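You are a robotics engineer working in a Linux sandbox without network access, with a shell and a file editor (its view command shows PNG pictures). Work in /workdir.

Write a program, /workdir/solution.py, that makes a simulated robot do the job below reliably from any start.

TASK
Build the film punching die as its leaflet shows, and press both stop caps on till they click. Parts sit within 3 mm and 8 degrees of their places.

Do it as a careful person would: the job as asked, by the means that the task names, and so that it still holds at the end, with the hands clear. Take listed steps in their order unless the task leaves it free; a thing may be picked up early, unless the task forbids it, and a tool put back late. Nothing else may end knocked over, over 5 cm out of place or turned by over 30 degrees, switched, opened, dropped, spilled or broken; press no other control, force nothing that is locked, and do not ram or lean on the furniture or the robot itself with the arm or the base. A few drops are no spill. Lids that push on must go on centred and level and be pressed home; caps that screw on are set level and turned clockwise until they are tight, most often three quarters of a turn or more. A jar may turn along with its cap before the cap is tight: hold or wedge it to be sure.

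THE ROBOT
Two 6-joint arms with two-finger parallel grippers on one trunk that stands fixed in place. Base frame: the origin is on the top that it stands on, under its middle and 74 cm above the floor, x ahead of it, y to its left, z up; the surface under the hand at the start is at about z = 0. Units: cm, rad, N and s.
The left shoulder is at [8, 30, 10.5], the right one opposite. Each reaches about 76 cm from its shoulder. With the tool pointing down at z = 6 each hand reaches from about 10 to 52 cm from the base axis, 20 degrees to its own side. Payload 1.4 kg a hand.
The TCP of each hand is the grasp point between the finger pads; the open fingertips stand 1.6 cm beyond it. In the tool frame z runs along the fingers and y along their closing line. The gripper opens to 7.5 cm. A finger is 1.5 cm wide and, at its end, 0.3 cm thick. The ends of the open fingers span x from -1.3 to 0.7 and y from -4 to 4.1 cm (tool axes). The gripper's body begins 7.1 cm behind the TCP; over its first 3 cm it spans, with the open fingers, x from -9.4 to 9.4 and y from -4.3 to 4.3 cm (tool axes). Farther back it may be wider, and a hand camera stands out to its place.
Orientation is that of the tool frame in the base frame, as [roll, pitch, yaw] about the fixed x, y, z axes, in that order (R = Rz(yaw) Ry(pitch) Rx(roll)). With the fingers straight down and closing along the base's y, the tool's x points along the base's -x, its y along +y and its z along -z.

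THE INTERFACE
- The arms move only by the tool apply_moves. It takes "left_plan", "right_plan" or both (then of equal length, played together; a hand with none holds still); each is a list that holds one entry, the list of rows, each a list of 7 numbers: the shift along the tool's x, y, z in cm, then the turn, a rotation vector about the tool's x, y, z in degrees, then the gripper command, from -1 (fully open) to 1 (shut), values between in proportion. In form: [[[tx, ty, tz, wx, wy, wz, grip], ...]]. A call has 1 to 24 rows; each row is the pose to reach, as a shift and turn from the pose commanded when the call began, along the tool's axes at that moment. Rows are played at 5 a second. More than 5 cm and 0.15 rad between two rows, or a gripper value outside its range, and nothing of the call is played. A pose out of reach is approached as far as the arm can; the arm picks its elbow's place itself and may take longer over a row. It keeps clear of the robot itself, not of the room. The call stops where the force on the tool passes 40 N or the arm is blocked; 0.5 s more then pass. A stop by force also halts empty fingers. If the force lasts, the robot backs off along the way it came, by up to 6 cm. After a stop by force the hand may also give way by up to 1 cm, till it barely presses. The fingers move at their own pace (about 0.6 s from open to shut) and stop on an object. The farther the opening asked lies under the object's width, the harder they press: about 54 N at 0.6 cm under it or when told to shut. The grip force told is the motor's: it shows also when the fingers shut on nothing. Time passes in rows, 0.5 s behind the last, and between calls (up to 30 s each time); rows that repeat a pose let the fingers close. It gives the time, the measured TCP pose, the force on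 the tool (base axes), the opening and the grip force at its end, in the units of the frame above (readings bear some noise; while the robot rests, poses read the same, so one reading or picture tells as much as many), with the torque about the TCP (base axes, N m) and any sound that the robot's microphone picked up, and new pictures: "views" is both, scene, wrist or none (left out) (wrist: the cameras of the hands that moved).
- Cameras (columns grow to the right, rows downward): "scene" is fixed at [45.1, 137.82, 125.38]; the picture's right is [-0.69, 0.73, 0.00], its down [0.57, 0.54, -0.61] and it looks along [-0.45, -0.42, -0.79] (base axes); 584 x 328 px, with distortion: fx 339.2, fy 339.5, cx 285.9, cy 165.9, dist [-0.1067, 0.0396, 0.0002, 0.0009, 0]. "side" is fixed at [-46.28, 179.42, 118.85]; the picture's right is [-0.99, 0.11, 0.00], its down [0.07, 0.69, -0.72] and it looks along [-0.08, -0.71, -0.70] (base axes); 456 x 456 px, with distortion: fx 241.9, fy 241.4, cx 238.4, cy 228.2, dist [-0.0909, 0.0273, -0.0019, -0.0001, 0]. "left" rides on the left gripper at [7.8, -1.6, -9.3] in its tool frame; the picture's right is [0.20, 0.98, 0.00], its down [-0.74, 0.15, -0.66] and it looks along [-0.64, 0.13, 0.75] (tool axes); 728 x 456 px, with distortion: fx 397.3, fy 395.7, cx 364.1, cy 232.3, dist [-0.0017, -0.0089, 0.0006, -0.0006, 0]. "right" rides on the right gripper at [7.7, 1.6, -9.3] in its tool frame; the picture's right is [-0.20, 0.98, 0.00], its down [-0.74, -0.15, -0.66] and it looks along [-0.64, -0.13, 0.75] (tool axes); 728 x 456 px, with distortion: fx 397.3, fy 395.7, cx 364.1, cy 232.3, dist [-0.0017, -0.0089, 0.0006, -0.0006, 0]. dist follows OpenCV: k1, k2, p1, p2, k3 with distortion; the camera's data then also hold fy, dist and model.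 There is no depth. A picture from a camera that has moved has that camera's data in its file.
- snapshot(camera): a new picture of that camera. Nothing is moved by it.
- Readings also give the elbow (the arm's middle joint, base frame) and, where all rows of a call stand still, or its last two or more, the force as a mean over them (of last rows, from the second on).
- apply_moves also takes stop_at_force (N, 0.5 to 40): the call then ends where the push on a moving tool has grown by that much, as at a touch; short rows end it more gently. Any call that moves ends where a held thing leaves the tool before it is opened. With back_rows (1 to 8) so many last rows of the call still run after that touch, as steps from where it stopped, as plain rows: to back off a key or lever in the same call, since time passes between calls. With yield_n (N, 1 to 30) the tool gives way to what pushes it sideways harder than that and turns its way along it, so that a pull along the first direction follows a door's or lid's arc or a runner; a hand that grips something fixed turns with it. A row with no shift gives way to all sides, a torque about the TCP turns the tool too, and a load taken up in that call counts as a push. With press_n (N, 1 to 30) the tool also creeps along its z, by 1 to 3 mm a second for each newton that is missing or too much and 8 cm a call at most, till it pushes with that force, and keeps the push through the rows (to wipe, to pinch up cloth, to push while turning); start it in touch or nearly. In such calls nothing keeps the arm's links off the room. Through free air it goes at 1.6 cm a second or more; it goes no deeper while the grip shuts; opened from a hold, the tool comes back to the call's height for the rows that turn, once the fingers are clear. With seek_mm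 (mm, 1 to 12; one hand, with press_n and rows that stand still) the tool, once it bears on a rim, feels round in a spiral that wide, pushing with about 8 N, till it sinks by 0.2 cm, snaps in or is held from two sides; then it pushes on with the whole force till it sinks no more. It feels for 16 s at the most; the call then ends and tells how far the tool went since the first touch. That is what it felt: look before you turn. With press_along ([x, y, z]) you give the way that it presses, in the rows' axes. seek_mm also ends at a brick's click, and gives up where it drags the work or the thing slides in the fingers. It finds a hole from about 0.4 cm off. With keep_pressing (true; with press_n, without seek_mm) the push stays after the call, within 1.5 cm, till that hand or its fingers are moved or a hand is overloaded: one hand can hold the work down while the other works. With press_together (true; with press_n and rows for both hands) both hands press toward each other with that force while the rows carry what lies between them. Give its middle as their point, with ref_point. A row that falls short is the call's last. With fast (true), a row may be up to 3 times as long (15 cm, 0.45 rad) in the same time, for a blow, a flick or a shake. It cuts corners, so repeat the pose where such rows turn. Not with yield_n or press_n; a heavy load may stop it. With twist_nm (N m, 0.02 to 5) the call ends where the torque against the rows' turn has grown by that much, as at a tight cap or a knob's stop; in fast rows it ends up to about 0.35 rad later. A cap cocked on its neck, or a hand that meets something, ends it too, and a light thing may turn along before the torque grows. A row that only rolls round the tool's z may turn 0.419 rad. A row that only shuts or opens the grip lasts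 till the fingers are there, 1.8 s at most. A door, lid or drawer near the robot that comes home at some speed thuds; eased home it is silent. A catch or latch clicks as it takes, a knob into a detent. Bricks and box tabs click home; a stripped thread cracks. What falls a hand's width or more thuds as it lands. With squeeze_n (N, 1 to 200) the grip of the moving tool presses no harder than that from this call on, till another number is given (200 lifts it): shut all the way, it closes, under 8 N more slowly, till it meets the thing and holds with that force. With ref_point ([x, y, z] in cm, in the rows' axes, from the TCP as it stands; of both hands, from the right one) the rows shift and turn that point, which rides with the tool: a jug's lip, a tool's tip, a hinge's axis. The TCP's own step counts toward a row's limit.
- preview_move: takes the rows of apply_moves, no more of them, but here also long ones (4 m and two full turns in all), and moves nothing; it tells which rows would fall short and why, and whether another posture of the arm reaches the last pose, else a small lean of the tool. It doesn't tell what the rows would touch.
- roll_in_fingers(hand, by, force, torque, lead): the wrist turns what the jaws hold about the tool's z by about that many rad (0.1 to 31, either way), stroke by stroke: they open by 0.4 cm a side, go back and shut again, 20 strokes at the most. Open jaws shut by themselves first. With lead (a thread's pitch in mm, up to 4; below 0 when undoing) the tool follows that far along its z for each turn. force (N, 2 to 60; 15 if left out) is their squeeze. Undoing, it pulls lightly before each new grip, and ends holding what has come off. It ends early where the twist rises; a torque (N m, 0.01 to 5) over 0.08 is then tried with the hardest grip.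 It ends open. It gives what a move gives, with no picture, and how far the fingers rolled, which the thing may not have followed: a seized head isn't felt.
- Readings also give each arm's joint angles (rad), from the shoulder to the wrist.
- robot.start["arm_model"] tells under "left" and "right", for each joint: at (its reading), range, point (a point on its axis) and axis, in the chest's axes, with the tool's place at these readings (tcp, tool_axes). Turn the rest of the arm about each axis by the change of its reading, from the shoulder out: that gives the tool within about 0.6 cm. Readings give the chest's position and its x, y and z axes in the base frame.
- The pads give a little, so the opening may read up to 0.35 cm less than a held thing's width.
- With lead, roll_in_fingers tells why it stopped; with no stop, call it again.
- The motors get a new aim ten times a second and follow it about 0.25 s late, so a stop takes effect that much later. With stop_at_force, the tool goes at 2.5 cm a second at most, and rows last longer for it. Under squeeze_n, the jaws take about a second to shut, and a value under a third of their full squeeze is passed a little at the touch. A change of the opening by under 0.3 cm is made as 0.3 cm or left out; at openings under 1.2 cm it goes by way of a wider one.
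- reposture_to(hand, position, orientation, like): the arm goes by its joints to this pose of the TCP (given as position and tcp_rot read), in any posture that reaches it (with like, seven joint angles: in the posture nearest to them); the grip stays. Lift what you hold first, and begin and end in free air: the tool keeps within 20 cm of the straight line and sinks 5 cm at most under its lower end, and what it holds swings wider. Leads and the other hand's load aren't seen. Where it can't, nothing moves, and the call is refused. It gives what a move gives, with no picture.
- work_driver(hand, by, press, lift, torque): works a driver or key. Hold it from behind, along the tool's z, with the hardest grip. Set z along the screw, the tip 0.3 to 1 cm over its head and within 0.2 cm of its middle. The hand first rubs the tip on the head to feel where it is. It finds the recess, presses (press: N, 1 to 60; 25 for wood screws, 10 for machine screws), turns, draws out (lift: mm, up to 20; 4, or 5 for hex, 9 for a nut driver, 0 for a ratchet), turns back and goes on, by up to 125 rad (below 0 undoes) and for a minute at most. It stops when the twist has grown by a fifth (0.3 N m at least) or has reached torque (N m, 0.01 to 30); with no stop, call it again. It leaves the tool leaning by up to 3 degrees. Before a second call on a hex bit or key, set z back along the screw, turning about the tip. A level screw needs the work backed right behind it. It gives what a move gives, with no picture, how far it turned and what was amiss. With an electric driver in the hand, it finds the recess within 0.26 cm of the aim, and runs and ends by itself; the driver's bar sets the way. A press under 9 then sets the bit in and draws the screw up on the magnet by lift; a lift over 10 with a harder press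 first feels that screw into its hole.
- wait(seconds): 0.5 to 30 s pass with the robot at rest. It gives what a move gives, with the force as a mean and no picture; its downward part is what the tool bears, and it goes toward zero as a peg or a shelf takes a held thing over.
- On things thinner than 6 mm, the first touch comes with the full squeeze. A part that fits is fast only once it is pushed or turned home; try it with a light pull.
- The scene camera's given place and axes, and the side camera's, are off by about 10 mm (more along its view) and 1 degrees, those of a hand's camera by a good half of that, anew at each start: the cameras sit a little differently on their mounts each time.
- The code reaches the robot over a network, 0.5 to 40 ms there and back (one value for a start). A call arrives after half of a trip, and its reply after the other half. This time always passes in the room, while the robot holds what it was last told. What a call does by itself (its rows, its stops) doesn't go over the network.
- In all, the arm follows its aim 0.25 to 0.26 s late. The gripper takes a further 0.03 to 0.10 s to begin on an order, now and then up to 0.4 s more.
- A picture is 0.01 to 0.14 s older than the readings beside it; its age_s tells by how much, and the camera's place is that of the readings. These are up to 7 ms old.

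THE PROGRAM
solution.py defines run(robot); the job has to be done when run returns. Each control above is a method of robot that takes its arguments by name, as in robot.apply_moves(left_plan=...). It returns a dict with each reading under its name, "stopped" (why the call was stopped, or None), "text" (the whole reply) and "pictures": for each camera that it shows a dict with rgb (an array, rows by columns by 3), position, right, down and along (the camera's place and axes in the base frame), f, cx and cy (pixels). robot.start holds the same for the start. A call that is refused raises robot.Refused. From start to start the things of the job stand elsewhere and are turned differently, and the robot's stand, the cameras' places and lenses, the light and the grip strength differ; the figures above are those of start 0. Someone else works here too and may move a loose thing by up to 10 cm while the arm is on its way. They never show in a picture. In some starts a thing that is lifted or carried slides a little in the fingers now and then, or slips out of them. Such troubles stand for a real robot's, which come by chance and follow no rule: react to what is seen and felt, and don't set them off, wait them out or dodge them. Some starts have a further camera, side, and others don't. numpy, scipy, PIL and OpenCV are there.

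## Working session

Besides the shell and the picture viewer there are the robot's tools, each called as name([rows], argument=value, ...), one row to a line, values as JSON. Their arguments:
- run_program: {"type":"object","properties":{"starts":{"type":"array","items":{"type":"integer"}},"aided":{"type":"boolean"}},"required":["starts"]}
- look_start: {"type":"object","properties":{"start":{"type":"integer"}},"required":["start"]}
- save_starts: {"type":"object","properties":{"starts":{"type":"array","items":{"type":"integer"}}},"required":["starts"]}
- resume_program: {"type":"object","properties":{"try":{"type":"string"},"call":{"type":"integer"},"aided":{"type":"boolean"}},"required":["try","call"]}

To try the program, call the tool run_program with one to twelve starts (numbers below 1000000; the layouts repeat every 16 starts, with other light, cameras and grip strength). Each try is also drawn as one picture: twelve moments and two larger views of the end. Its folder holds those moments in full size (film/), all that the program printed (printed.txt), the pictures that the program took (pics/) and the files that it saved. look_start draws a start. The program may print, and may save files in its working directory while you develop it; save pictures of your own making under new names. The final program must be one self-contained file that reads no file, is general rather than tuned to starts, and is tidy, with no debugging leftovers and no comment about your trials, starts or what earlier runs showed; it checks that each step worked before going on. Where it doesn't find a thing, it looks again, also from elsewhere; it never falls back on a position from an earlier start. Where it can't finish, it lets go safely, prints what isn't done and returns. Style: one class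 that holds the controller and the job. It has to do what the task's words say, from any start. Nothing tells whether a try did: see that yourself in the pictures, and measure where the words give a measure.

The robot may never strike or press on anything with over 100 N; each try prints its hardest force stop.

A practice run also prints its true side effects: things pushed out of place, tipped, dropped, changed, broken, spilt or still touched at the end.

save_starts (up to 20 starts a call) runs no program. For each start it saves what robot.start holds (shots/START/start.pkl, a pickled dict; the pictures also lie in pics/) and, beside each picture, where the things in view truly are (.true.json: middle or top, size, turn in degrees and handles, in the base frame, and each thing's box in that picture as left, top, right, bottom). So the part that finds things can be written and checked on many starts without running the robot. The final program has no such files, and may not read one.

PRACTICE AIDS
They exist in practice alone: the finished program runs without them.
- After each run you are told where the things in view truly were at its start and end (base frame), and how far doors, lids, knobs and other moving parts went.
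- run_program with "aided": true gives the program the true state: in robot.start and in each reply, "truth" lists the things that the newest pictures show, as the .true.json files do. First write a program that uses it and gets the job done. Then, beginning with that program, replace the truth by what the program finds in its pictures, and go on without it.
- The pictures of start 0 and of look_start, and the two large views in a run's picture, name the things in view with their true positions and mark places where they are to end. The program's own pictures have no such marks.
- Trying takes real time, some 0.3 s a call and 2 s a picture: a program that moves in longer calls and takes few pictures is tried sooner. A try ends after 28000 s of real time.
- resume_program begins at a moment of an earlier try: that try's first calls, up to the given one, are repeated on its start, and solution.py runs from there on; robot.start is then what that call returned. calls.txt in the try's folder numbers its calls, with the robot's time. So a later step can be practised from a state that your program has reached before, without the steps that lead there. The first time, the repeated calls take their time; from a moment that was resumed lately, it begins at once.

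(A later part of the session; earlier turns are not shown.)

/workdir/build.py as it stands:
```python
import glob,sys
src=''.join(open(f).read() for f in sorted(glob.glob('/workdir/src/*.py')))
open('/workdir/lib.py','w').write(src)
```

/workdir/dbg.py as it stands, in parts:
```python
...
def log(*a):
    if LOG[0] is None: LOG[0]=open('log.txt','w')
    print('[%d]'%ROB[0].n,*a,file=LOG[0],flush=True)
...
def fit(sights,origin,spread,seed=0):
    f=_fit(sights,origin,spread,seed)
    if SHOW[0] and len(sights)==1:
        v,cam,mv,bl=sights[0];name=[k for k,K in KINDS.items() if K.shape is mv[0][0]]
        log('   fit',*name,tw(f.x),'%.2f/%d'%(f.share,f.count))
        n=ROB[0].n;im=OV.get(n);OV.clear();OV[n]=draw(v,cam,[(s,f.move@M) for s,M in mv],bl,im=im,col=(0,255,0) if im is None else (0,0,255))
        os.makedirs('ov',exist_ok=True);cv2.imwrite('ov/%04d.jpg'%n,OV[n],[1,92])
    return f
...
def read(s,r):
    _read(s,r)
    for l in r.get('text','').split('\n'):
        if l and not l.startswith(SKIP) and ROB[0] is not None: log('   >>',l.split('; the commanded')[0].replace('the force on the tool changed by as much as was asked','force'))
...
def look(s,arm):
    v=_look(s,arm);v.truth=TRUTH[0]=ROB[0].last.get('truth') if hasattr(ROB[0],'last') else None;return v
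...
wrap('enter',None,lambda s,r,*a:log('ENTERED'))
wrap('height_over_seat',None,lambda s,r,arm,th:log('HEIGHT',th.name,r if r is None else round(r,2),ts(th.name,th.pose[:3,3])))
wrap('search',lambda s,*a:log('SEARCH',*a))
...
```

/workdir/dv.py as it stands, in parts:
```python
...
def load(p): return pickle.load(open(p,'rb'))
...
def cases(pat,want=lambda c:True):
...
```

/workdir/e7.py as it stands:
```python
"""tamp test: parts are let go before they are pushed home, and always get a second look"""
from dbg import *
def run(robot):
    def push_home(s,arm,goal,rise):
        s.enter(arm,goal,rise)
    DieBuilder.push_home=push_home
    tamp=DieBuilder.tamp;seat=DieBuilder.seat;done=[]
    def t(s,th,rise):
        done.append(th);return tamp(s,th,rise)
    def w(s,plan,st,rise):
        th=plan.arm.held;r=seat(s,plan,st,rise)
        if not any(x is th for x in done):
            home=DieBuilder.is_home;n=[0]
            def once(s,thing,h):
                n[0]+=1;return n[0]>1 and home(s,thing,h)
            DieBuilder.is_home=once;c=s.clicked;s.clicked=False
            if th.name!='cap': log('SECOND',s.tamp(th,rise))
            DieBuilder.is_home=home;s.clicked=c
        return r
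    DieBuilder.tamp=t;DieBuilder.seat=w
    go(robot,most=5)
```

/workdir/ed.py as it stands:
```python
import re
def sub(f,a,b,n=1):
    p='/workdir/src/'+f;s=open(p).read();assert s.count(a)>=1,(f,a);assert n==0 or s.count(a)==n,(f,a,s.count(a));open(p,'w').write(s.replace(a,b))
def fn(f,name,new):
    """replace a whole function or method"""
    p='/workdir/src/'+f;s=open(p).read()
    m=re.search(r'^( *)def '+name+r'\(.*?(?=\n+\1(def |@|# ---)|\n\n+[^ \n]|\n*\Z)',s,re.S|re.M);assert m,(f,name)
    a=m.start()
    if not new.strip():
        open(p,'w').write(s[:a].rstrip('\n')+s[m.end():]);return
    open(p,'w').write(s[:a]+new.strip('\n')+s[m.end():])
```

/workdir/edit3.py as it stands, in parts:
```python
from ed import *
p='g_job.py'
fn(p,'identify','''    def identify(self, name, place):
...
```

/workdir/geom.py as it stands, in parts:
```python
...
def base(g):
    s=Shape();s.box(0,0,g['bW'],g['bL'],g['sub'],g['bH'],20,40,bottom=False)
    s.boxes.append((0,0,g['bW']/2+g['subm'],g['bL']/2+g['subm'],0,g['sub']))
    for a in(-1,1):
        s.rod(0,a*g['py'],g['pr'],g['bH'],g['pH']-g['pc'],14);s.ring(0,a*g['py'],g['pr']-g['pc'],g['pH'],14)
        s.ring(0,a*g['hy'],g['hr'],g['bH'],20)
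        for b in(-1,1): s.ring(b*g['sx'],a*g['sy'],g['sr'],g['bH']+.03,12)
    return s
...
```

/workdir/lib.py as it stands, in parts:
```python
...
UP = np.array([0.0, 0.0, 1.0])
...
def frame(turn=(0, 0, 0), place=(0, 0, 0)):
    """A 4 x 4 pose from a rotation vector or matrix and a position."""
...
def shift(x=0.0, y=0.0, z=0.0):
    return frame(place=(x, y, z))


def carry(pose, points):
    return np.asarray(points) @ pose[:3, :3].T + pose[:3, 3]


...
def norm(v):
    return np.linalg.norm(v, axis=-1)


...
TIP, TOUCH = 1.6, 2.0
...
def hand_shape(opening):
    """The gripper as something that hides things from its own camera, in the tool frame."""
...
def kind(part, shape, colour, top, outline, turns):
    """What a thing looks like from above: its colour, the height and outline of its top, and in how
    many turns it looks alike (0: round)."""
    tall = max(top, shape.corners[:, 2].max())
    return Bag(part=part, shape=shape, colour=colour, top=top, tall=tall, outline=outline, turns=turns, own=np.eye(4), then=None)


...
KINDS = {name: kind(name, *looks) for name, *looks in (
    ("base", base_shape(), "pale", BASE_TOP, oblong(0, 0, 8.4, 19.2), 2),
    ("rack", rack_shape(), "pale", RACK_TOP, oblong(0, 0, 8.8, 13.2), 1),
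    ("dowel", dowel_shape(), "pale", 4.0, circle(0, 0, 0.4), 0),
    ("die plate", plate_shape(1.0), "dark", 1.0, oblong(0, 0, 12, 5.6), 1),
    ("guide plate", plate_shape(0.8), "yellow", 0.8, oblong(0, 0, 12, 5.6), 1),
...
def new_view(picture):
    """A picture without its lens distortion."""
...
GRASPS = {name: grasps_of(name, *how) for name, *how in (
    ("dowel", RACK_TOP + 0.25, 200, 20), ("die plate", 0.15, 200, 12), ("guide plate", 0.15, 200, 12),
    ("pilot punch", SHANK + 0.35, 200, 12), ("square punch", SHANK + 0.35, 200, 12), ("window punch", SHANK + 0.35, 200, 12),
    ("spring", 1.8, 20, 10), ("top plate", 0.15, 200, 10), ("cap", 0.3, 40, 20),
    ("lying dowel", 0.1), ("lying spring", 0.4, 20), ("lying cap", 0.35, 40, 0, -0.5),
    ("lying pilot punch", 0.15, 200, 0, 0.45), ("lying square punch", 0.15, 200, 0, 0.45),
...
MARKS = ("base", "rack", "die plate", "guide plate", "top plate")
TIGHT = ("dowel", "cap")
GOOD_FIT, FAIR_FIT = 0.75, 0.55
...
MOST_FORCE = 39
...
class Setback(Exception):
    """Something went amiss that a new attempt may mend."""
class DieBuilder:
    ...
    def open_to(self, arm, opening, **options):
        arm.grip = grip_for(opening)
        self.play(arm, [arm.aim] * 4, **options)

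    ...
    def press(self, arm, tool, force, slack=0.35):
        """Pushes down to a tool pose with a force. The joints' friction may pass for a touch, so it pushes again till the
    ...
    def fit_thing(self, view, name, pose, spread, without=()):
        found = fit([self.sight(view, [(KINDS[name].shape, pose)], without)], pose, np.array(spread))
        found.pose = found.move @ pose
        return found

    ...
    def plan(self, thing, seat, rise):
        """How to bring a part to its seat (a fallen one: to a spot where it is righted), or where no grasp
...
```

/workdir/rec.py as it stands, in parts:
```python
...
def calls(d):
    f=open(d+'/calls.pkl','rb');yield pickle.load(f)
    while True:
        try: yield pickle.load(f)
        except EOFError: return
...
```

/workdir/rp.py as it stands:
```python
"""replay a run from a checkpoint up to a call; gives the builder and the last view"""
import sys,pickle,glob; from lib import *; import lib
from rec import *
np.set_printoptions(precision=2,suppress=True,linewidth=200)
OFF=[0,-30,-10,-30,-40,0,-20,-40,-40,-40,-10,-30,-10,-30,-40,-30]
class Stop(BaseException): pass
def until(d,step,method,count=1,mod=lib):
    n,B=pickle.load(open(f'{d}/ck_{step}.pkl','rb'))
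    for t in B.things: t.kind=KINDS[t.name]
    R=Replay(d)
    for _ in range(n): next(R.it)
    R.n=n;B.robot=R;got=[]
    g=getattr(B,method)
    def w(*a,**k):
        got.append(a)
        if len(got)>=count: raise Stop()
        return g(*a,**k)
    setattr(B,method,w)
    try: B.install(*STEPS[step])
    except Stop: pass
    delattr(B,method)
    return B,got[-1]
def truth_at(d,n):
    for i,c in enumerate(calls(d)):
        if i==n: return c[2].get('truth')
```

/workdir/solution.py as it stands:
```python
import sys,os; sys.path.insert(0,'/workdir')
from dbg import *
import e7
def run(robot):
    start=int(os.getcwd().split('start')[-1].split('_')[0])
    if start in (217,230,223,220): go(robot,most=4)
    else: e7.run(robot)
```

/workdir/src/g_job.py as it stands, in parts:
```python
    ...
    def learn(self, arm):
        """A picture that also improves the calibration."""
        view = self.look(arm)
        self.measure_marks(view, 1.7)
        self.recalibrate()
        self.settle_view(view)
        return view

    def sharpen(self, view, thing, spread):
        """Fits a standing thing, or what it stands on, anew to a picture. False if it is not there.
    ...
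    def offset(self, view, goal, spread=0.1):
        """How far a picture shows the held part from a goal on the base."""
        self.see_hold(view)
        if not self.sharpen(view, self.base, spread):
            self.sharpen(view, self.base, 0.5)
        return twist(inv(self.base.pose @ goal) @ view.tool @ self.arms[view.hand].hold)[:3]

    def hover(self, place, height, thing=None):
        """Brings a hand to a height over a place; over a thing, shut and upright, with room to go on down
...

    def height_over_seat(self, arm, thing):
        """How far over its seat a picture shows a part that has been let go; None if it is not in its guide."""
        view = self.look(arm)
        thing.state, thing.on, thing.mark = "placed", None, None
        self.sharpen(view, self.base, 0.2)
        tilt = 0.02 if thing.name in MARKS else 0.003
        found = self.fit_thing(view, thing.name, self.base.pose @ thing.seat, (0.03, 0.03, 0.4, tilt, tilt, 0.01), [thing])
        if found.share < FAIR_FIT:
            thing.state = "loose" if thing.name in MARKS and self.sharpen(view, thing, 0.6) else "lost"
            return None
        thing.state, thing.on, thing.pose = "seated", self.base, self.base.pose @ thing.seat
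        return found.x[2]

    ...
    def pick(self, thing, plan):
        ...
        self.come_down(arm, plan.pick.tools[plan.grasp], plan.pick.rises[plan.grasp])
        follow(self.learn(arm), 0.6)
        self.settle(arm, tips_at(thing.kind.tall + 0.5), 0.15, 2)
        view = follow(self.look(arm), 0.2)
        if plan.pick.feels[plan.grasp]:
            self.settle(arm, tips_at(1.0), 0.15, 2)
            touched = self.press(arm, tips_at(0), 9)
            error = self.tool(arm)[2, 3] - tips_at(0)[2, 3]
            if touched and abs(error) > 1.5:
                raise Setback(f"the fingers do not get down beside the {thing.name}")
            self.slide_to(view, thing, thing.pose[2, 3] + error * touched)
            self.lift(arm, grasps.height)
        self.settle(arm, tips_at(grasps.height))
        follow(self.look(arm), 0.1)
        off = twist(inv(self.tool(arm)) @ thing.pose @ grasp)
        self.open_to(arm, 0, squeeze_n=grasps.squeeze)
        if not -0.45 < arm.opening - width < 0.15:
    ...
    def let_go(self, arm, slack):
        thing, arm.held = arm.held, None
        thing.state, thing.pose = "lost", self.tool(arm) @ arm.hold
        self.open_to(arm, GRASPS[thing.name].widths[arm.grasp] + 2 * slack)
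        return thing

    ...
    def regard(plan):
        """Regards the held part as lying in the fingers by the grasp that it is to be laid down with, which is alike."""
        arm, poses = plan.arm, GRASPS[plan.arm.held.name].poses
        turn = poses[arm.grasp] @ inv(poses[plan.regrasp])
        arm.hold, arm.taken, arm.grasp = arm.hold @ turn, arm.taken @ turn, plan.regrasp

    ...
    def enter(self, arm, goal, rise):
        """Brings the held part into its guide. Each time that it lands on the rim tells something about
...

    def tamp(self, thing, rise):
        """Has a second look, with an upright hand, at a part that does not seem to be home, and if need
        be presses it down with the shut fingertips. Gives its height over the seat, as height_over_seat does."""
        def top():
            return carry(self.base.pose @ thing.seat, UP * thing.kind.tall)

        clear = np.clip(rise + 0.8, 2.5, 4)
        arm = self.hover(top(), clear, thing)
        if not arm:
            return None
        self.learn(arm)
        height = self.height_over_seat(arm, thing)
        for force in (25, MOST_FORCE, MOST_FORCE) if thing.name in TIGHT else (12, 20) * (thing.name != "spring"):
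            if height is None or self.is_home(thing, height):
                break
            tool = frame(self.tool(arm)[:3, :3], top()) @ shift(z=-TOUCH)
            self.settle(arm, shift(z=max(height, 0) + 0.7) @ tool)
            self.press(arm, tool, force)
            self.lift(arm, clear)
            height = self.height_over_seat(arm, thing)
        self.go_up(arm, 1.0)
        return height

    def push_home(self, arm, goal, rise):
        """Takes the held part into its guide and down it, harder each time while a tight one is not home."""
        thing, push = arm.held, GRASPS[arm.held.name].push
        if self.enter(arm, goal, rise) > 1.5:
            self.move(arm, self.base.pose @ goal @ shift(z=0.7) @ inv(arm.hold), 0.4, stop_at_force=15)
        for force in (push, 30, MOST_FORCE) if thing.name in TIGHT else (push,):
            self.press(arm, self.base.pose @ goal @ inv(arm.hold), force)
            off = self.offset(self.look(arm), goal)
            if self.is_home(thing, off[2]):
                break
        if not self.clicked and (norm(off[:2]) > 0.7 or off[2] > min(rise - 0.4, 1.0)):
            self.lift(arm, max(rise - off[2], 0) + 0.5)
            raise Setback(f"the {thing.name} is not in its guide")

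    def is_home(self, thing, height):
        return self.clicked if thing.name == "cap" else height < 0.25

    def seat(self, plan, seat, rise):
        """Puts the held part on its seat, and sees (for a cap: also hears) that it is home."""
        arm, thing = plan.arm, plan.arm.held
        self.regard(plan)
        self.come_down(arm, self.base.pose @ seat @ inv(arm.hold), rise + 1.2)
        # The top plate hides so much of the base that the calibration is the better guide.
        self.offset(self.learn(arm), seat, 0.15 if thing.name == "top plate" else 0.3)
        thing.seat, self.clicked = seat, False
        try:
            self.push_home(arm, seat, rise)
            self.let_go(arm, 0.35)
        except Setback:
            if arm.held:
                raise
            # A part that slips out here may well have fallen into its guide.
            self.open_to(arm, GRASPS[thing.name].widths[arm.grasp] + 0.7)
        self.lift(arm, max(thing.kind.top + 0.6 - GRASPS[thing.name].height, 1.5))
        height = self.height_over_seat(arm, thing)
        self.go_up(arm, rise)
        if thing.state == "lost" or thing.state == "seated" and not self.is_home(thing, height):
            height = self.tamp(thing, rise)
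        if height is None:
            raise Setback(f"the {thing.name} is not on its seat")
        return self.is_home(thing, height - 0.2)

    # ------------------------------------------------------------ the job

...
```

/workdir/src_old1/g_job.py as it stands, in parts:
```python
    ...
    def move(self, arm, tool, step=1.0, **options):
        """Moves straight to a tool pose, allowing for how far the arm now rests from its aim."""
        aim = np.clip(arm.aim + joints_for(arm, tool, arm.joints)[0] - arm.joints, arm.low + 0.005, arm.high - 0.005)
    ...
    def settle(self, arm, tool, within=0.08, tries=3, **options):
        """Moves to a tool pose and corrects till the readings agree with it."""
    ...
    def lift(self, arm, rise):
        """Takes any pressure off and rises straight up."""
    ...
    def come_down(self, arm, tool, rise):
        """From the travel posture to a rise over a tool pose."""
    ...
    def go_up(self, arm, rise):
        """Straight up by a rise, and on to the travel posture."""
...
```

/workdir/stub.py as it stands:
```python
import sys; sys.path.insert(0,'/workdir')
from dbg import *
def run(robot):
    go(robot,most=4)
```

View /workdir/v/a.png

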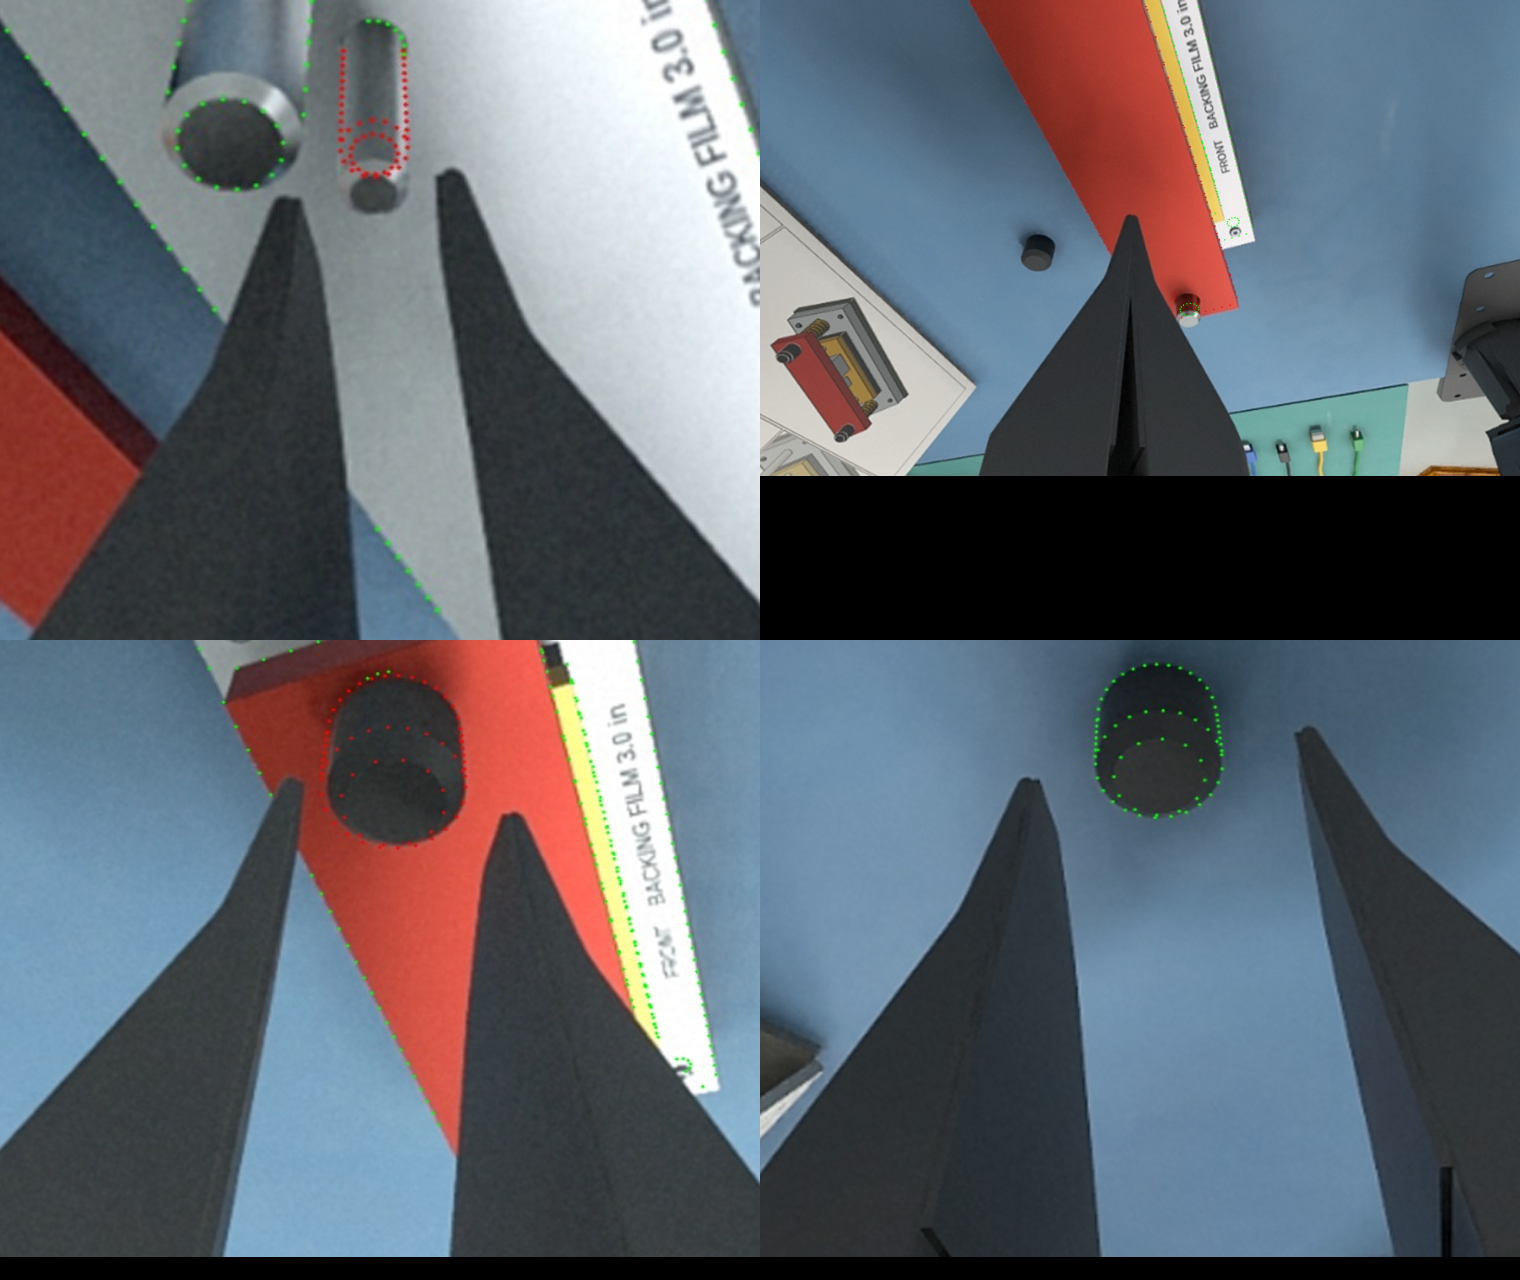

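```bash
cd /workdir; cat > edit4.py <<'E'
from ed import *
fn('g_job.py','height_over_seat','''
    def height_over_seat(self, view, thing):
        """How far over its seat a picture shows a part that has been let go; None if it is not in its guide."""
        thing.state, thing.on, thing.mark = "placed", None, None
        self.sharpen(view, self.base, 0.2)
        tilt = 0.02 if thing.name in MARKS else 0.003
        fits = {z: self.fit_thing(view, thing.name, self.base.pose @ thing.seat @ shift(z=z), (0.03, 0.03, 0.3, tilt, tilt, 0.01), [thing]) for z in (0, 0.7)}
        z = max(fits, key=lambda z: fits[z].share - z / 15)
        if fits[z].share < FAIR_FIT and not self.clicked:
            thing.state = "loose" if thing.name in MARKS and self.sharpen(view, thing, 0.6) else "lost"
            return None
        thing.state, thing.on, thing.pose = "seated", self.base, self.base.pose @ thing.seat
        return z + fits[z].x[2]
''')
fn('g_job.py','tamp','''
    def tamp(self, thing, rise):
        """Has a second look at a part that may not be home, and presses it down with the shut fingertips.
        Gives the heights over its seat that the pictures show."""
        def top():
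            return carry(self.base.pose @ thing.seat, UP * thing.kind.tall)

        forces = (25, MOST_FORCE, MOST_FORCE) if thing.name in TIGHT else () if thing.name == "spring" else (12, 20)
        clear = np.clip(rise + 0.8, 2.5, 4)
        arm = self.hover(top(), clear, thing if forces else None)
        if not arm:
            return []
        heights = [self.height_over_seat(self.learn(arm), thing)]
        for force in forces:
            if thing.state != "seated" or len(heights) > 1 and self.is_home(thing, heights[-1]):
                break
            tool = frame(self.tool(arm)[:3, :3], top()) @ shift(z=-TOUCH)
            self.settle(arm, shift(z=max(heights[-1], 0) + 0.7) @ tool)
            self.press(arm, tool, force)
            self.lift(arm, clear)
            heights.append(self.height_over_seat(self.learn(arm), thing))
        self.go_up(arm, 1.0)
        return heights
''')
fn('g_job.py','push_home','''
    def push_home(self, arm, goal, rise):
        """Takes the held part into its guide and down it, harder each time while a tight one is not home. True once it is."""
        thing, push = arm.held, GRASPS[arm.held.name].push
        if self.enter(arm, goal, rise) > 1.5:
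            self.move(arm, self.base.pose @ goal @ shift(z=0.7) @ inv(arm.hold), 0.4, stop_at_force=15)
        for force in (push, 30, MOST_FORCE) if thing.name in TIGHT else (push,):
            self.press(arm, self.base.pose @ goal @ inv(arm.hold), force)
            off = self.offset(self.look(arm), goal)
            if self.is_home(thing, off[2]):
                break
        if not self.clicked and (norm(off[:2]) > 0.7 or off[2] > min(rise - 0.4, 1.0)):
            self.lift(arm, max(rise - off[2], 0) + 0.5)
            raise Setback(f"the {thing.name} is not in its guide")
        return self.is_home(thing, off[2])
''')
fn('g_job.py','is_home','''
    def is_home(self, thing, height):
        """The springs and the top plate settle by their weight, and the caps only click once they have."""
        return self.clicked if thing.name == "cap" else height < (0.7 if thing.name in ("spring", "top plate") else 0.25)
''')
fn('g_job.py','seat','''
    def seat(self, plan, seat, rise):
        """Puts the held part on its seat, and sees (for a cap: hears) that it is home."""
        arm, thing = plan.arm, plan.arm.held
        self.regard(plan)
        self.come_down(arm, self.base.pose @ seat @ inv(arm.hold), rise + 1.2)
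        # The top plate hides so much of the base that the calibration is the better guide.
        self.offset(self.learn(arm), seat, 0.15 if thing.name == "top plate" else 0.3)
        thing.seat, self.clicked, pushed = seat, False, False
        try:
            pushed = self.push_home(arm, seat, rise)
            self.let_go(arm, 0.35)
        except Setback:
            if arm.held:
                raise
            # A part that slips out here may well have fallen into its guide.
            self.open_to(arm, GRASPS[thing.name].widths[arm.grasp] + 0.7)
        self.lift(arm, max(thing.kind.top + 0.6 - GRASPS[thing.name].height, 1.5))
        heights = [self.height_over_seat(self.look(arm), thing)]
        self.go_up(arm, rise)
        if thing.state == "lost" or thing.state == "seated" and not (pushed and self.is_home(thing, heights[0])):
            heights += self.tamp(thing, rise)
        if thing.state != "seated":
            raise Setback(f"the {thing.name} is not on its seat")
        return self.is_home(thing, min(height for height in heights if height is not None) - 0.2)
''')
sub('g_job.py','if touched and abs(error) > 1.5:','if touched and error > 1.5:')
E
python3 edit4.py && python3 build.py
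python3 - <<'E'
s=open('/workdir/dbg.py').read()
s=s.replace("lambda s,r,arm,th:log('HEIGHT'","lambda s,r,v,th:log('HEIGHT'")
open('/workdir/dbg.py','w').write(s)
E
cat > t31.py <<'E'
# offline: the height fit on recorded cases
import glob,pickle,sys
from rp import *
import dbg
for d in sorted(glob.glob('runs/032*')):
    C=[c for c in pickle.load(open(d+'/cases.pkl','rb')) if c['kind']=='seated' and c['true']]
    want={c['n']:c for c in C};n,B=pickle.load(open(d+'/ck_0.pkl','rb'));out=[]
    for i,c in enumerate(calls(d)):
        if i in want:
            k=want[i];v=new_view(c[2]['pictures'][k['hand']]);cam=k['tool']@k['mount'];K=KINDS[k['name']]
            bl=[(hand_shape(k['opening']),k['tool'])]+[(KINDS[a].shape,p) for a,p in k['things'] if norm(p[:2,3]-k['pose'][:2,3])<22]
            t=0.02 if k['name'] in MARKS else .003
            F={z:lib.fit([(v,cam,[(K.shape,k['pose']@shift(z=z))],bl)],k['pose']@shift(z=z),np.array((.03,.03,.3,t,t,.01))) for z in(0,.7)}
            z=max(F,key=lambda z:F[z].share-z/15);h=z+F[z].x[2]
            if k['r'] is not None and (abs(h-k['r'])>.1 or h>.25): print(d[-3:],i,k['name'],'old %.2f new %.2f'%(k['r'],h),[(round(z+f.x[2],2),round(f.share,2)) for z,f in F.items()],k['true'][1]['centre'][2])
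E
python3 t31.py
```

```text
212 120 dowel old -0.03 new 0.78 [(np.float64(-0.03), np.float64(0.76)), (np.float64(0.78), np.float64(0.87))] 3.5
212 127 dowel old 0.74 new 0.75 [(np.float64(-0.16), np.float64(0.52)), (np.float64(0.75), np.float64(0.64))] 3.5
214 116 dowel old 0.64 new 0.65 [(np.float64(-0.31), np.float64(0.66)), (np.float64(0.65), np.float64(0.94))] 3.5
214 123 dowel old 0.63 new 0.62 [(np.float64(0.62), np.float64(0.84)), (np.float64(0.64), np.float64(0.84))] 3.5
216 567 spring old 0.21 new -0.01 [(np.float64(-0.01), np.float64(0.84)), (np.float64(0.25), np.float64(0.83))] 4.1
216 623 top plate old 0.55 new 0.55 [(np.float64(0.55), np.float64(0.93)), (np.float64(0.55), np.float64(0.92))] 6.6
216 633 top plate old 0.71 new 0.70 [(np.float64(0.7), np.float64(0.93)), (np.float64(0.71), np.float64(0.93))] 6.6
```

```bash
cd /workdir; sed -i 's/most=4/most=7/' stub.py; cp stub.py solution.py
```

```text
(no output)
```

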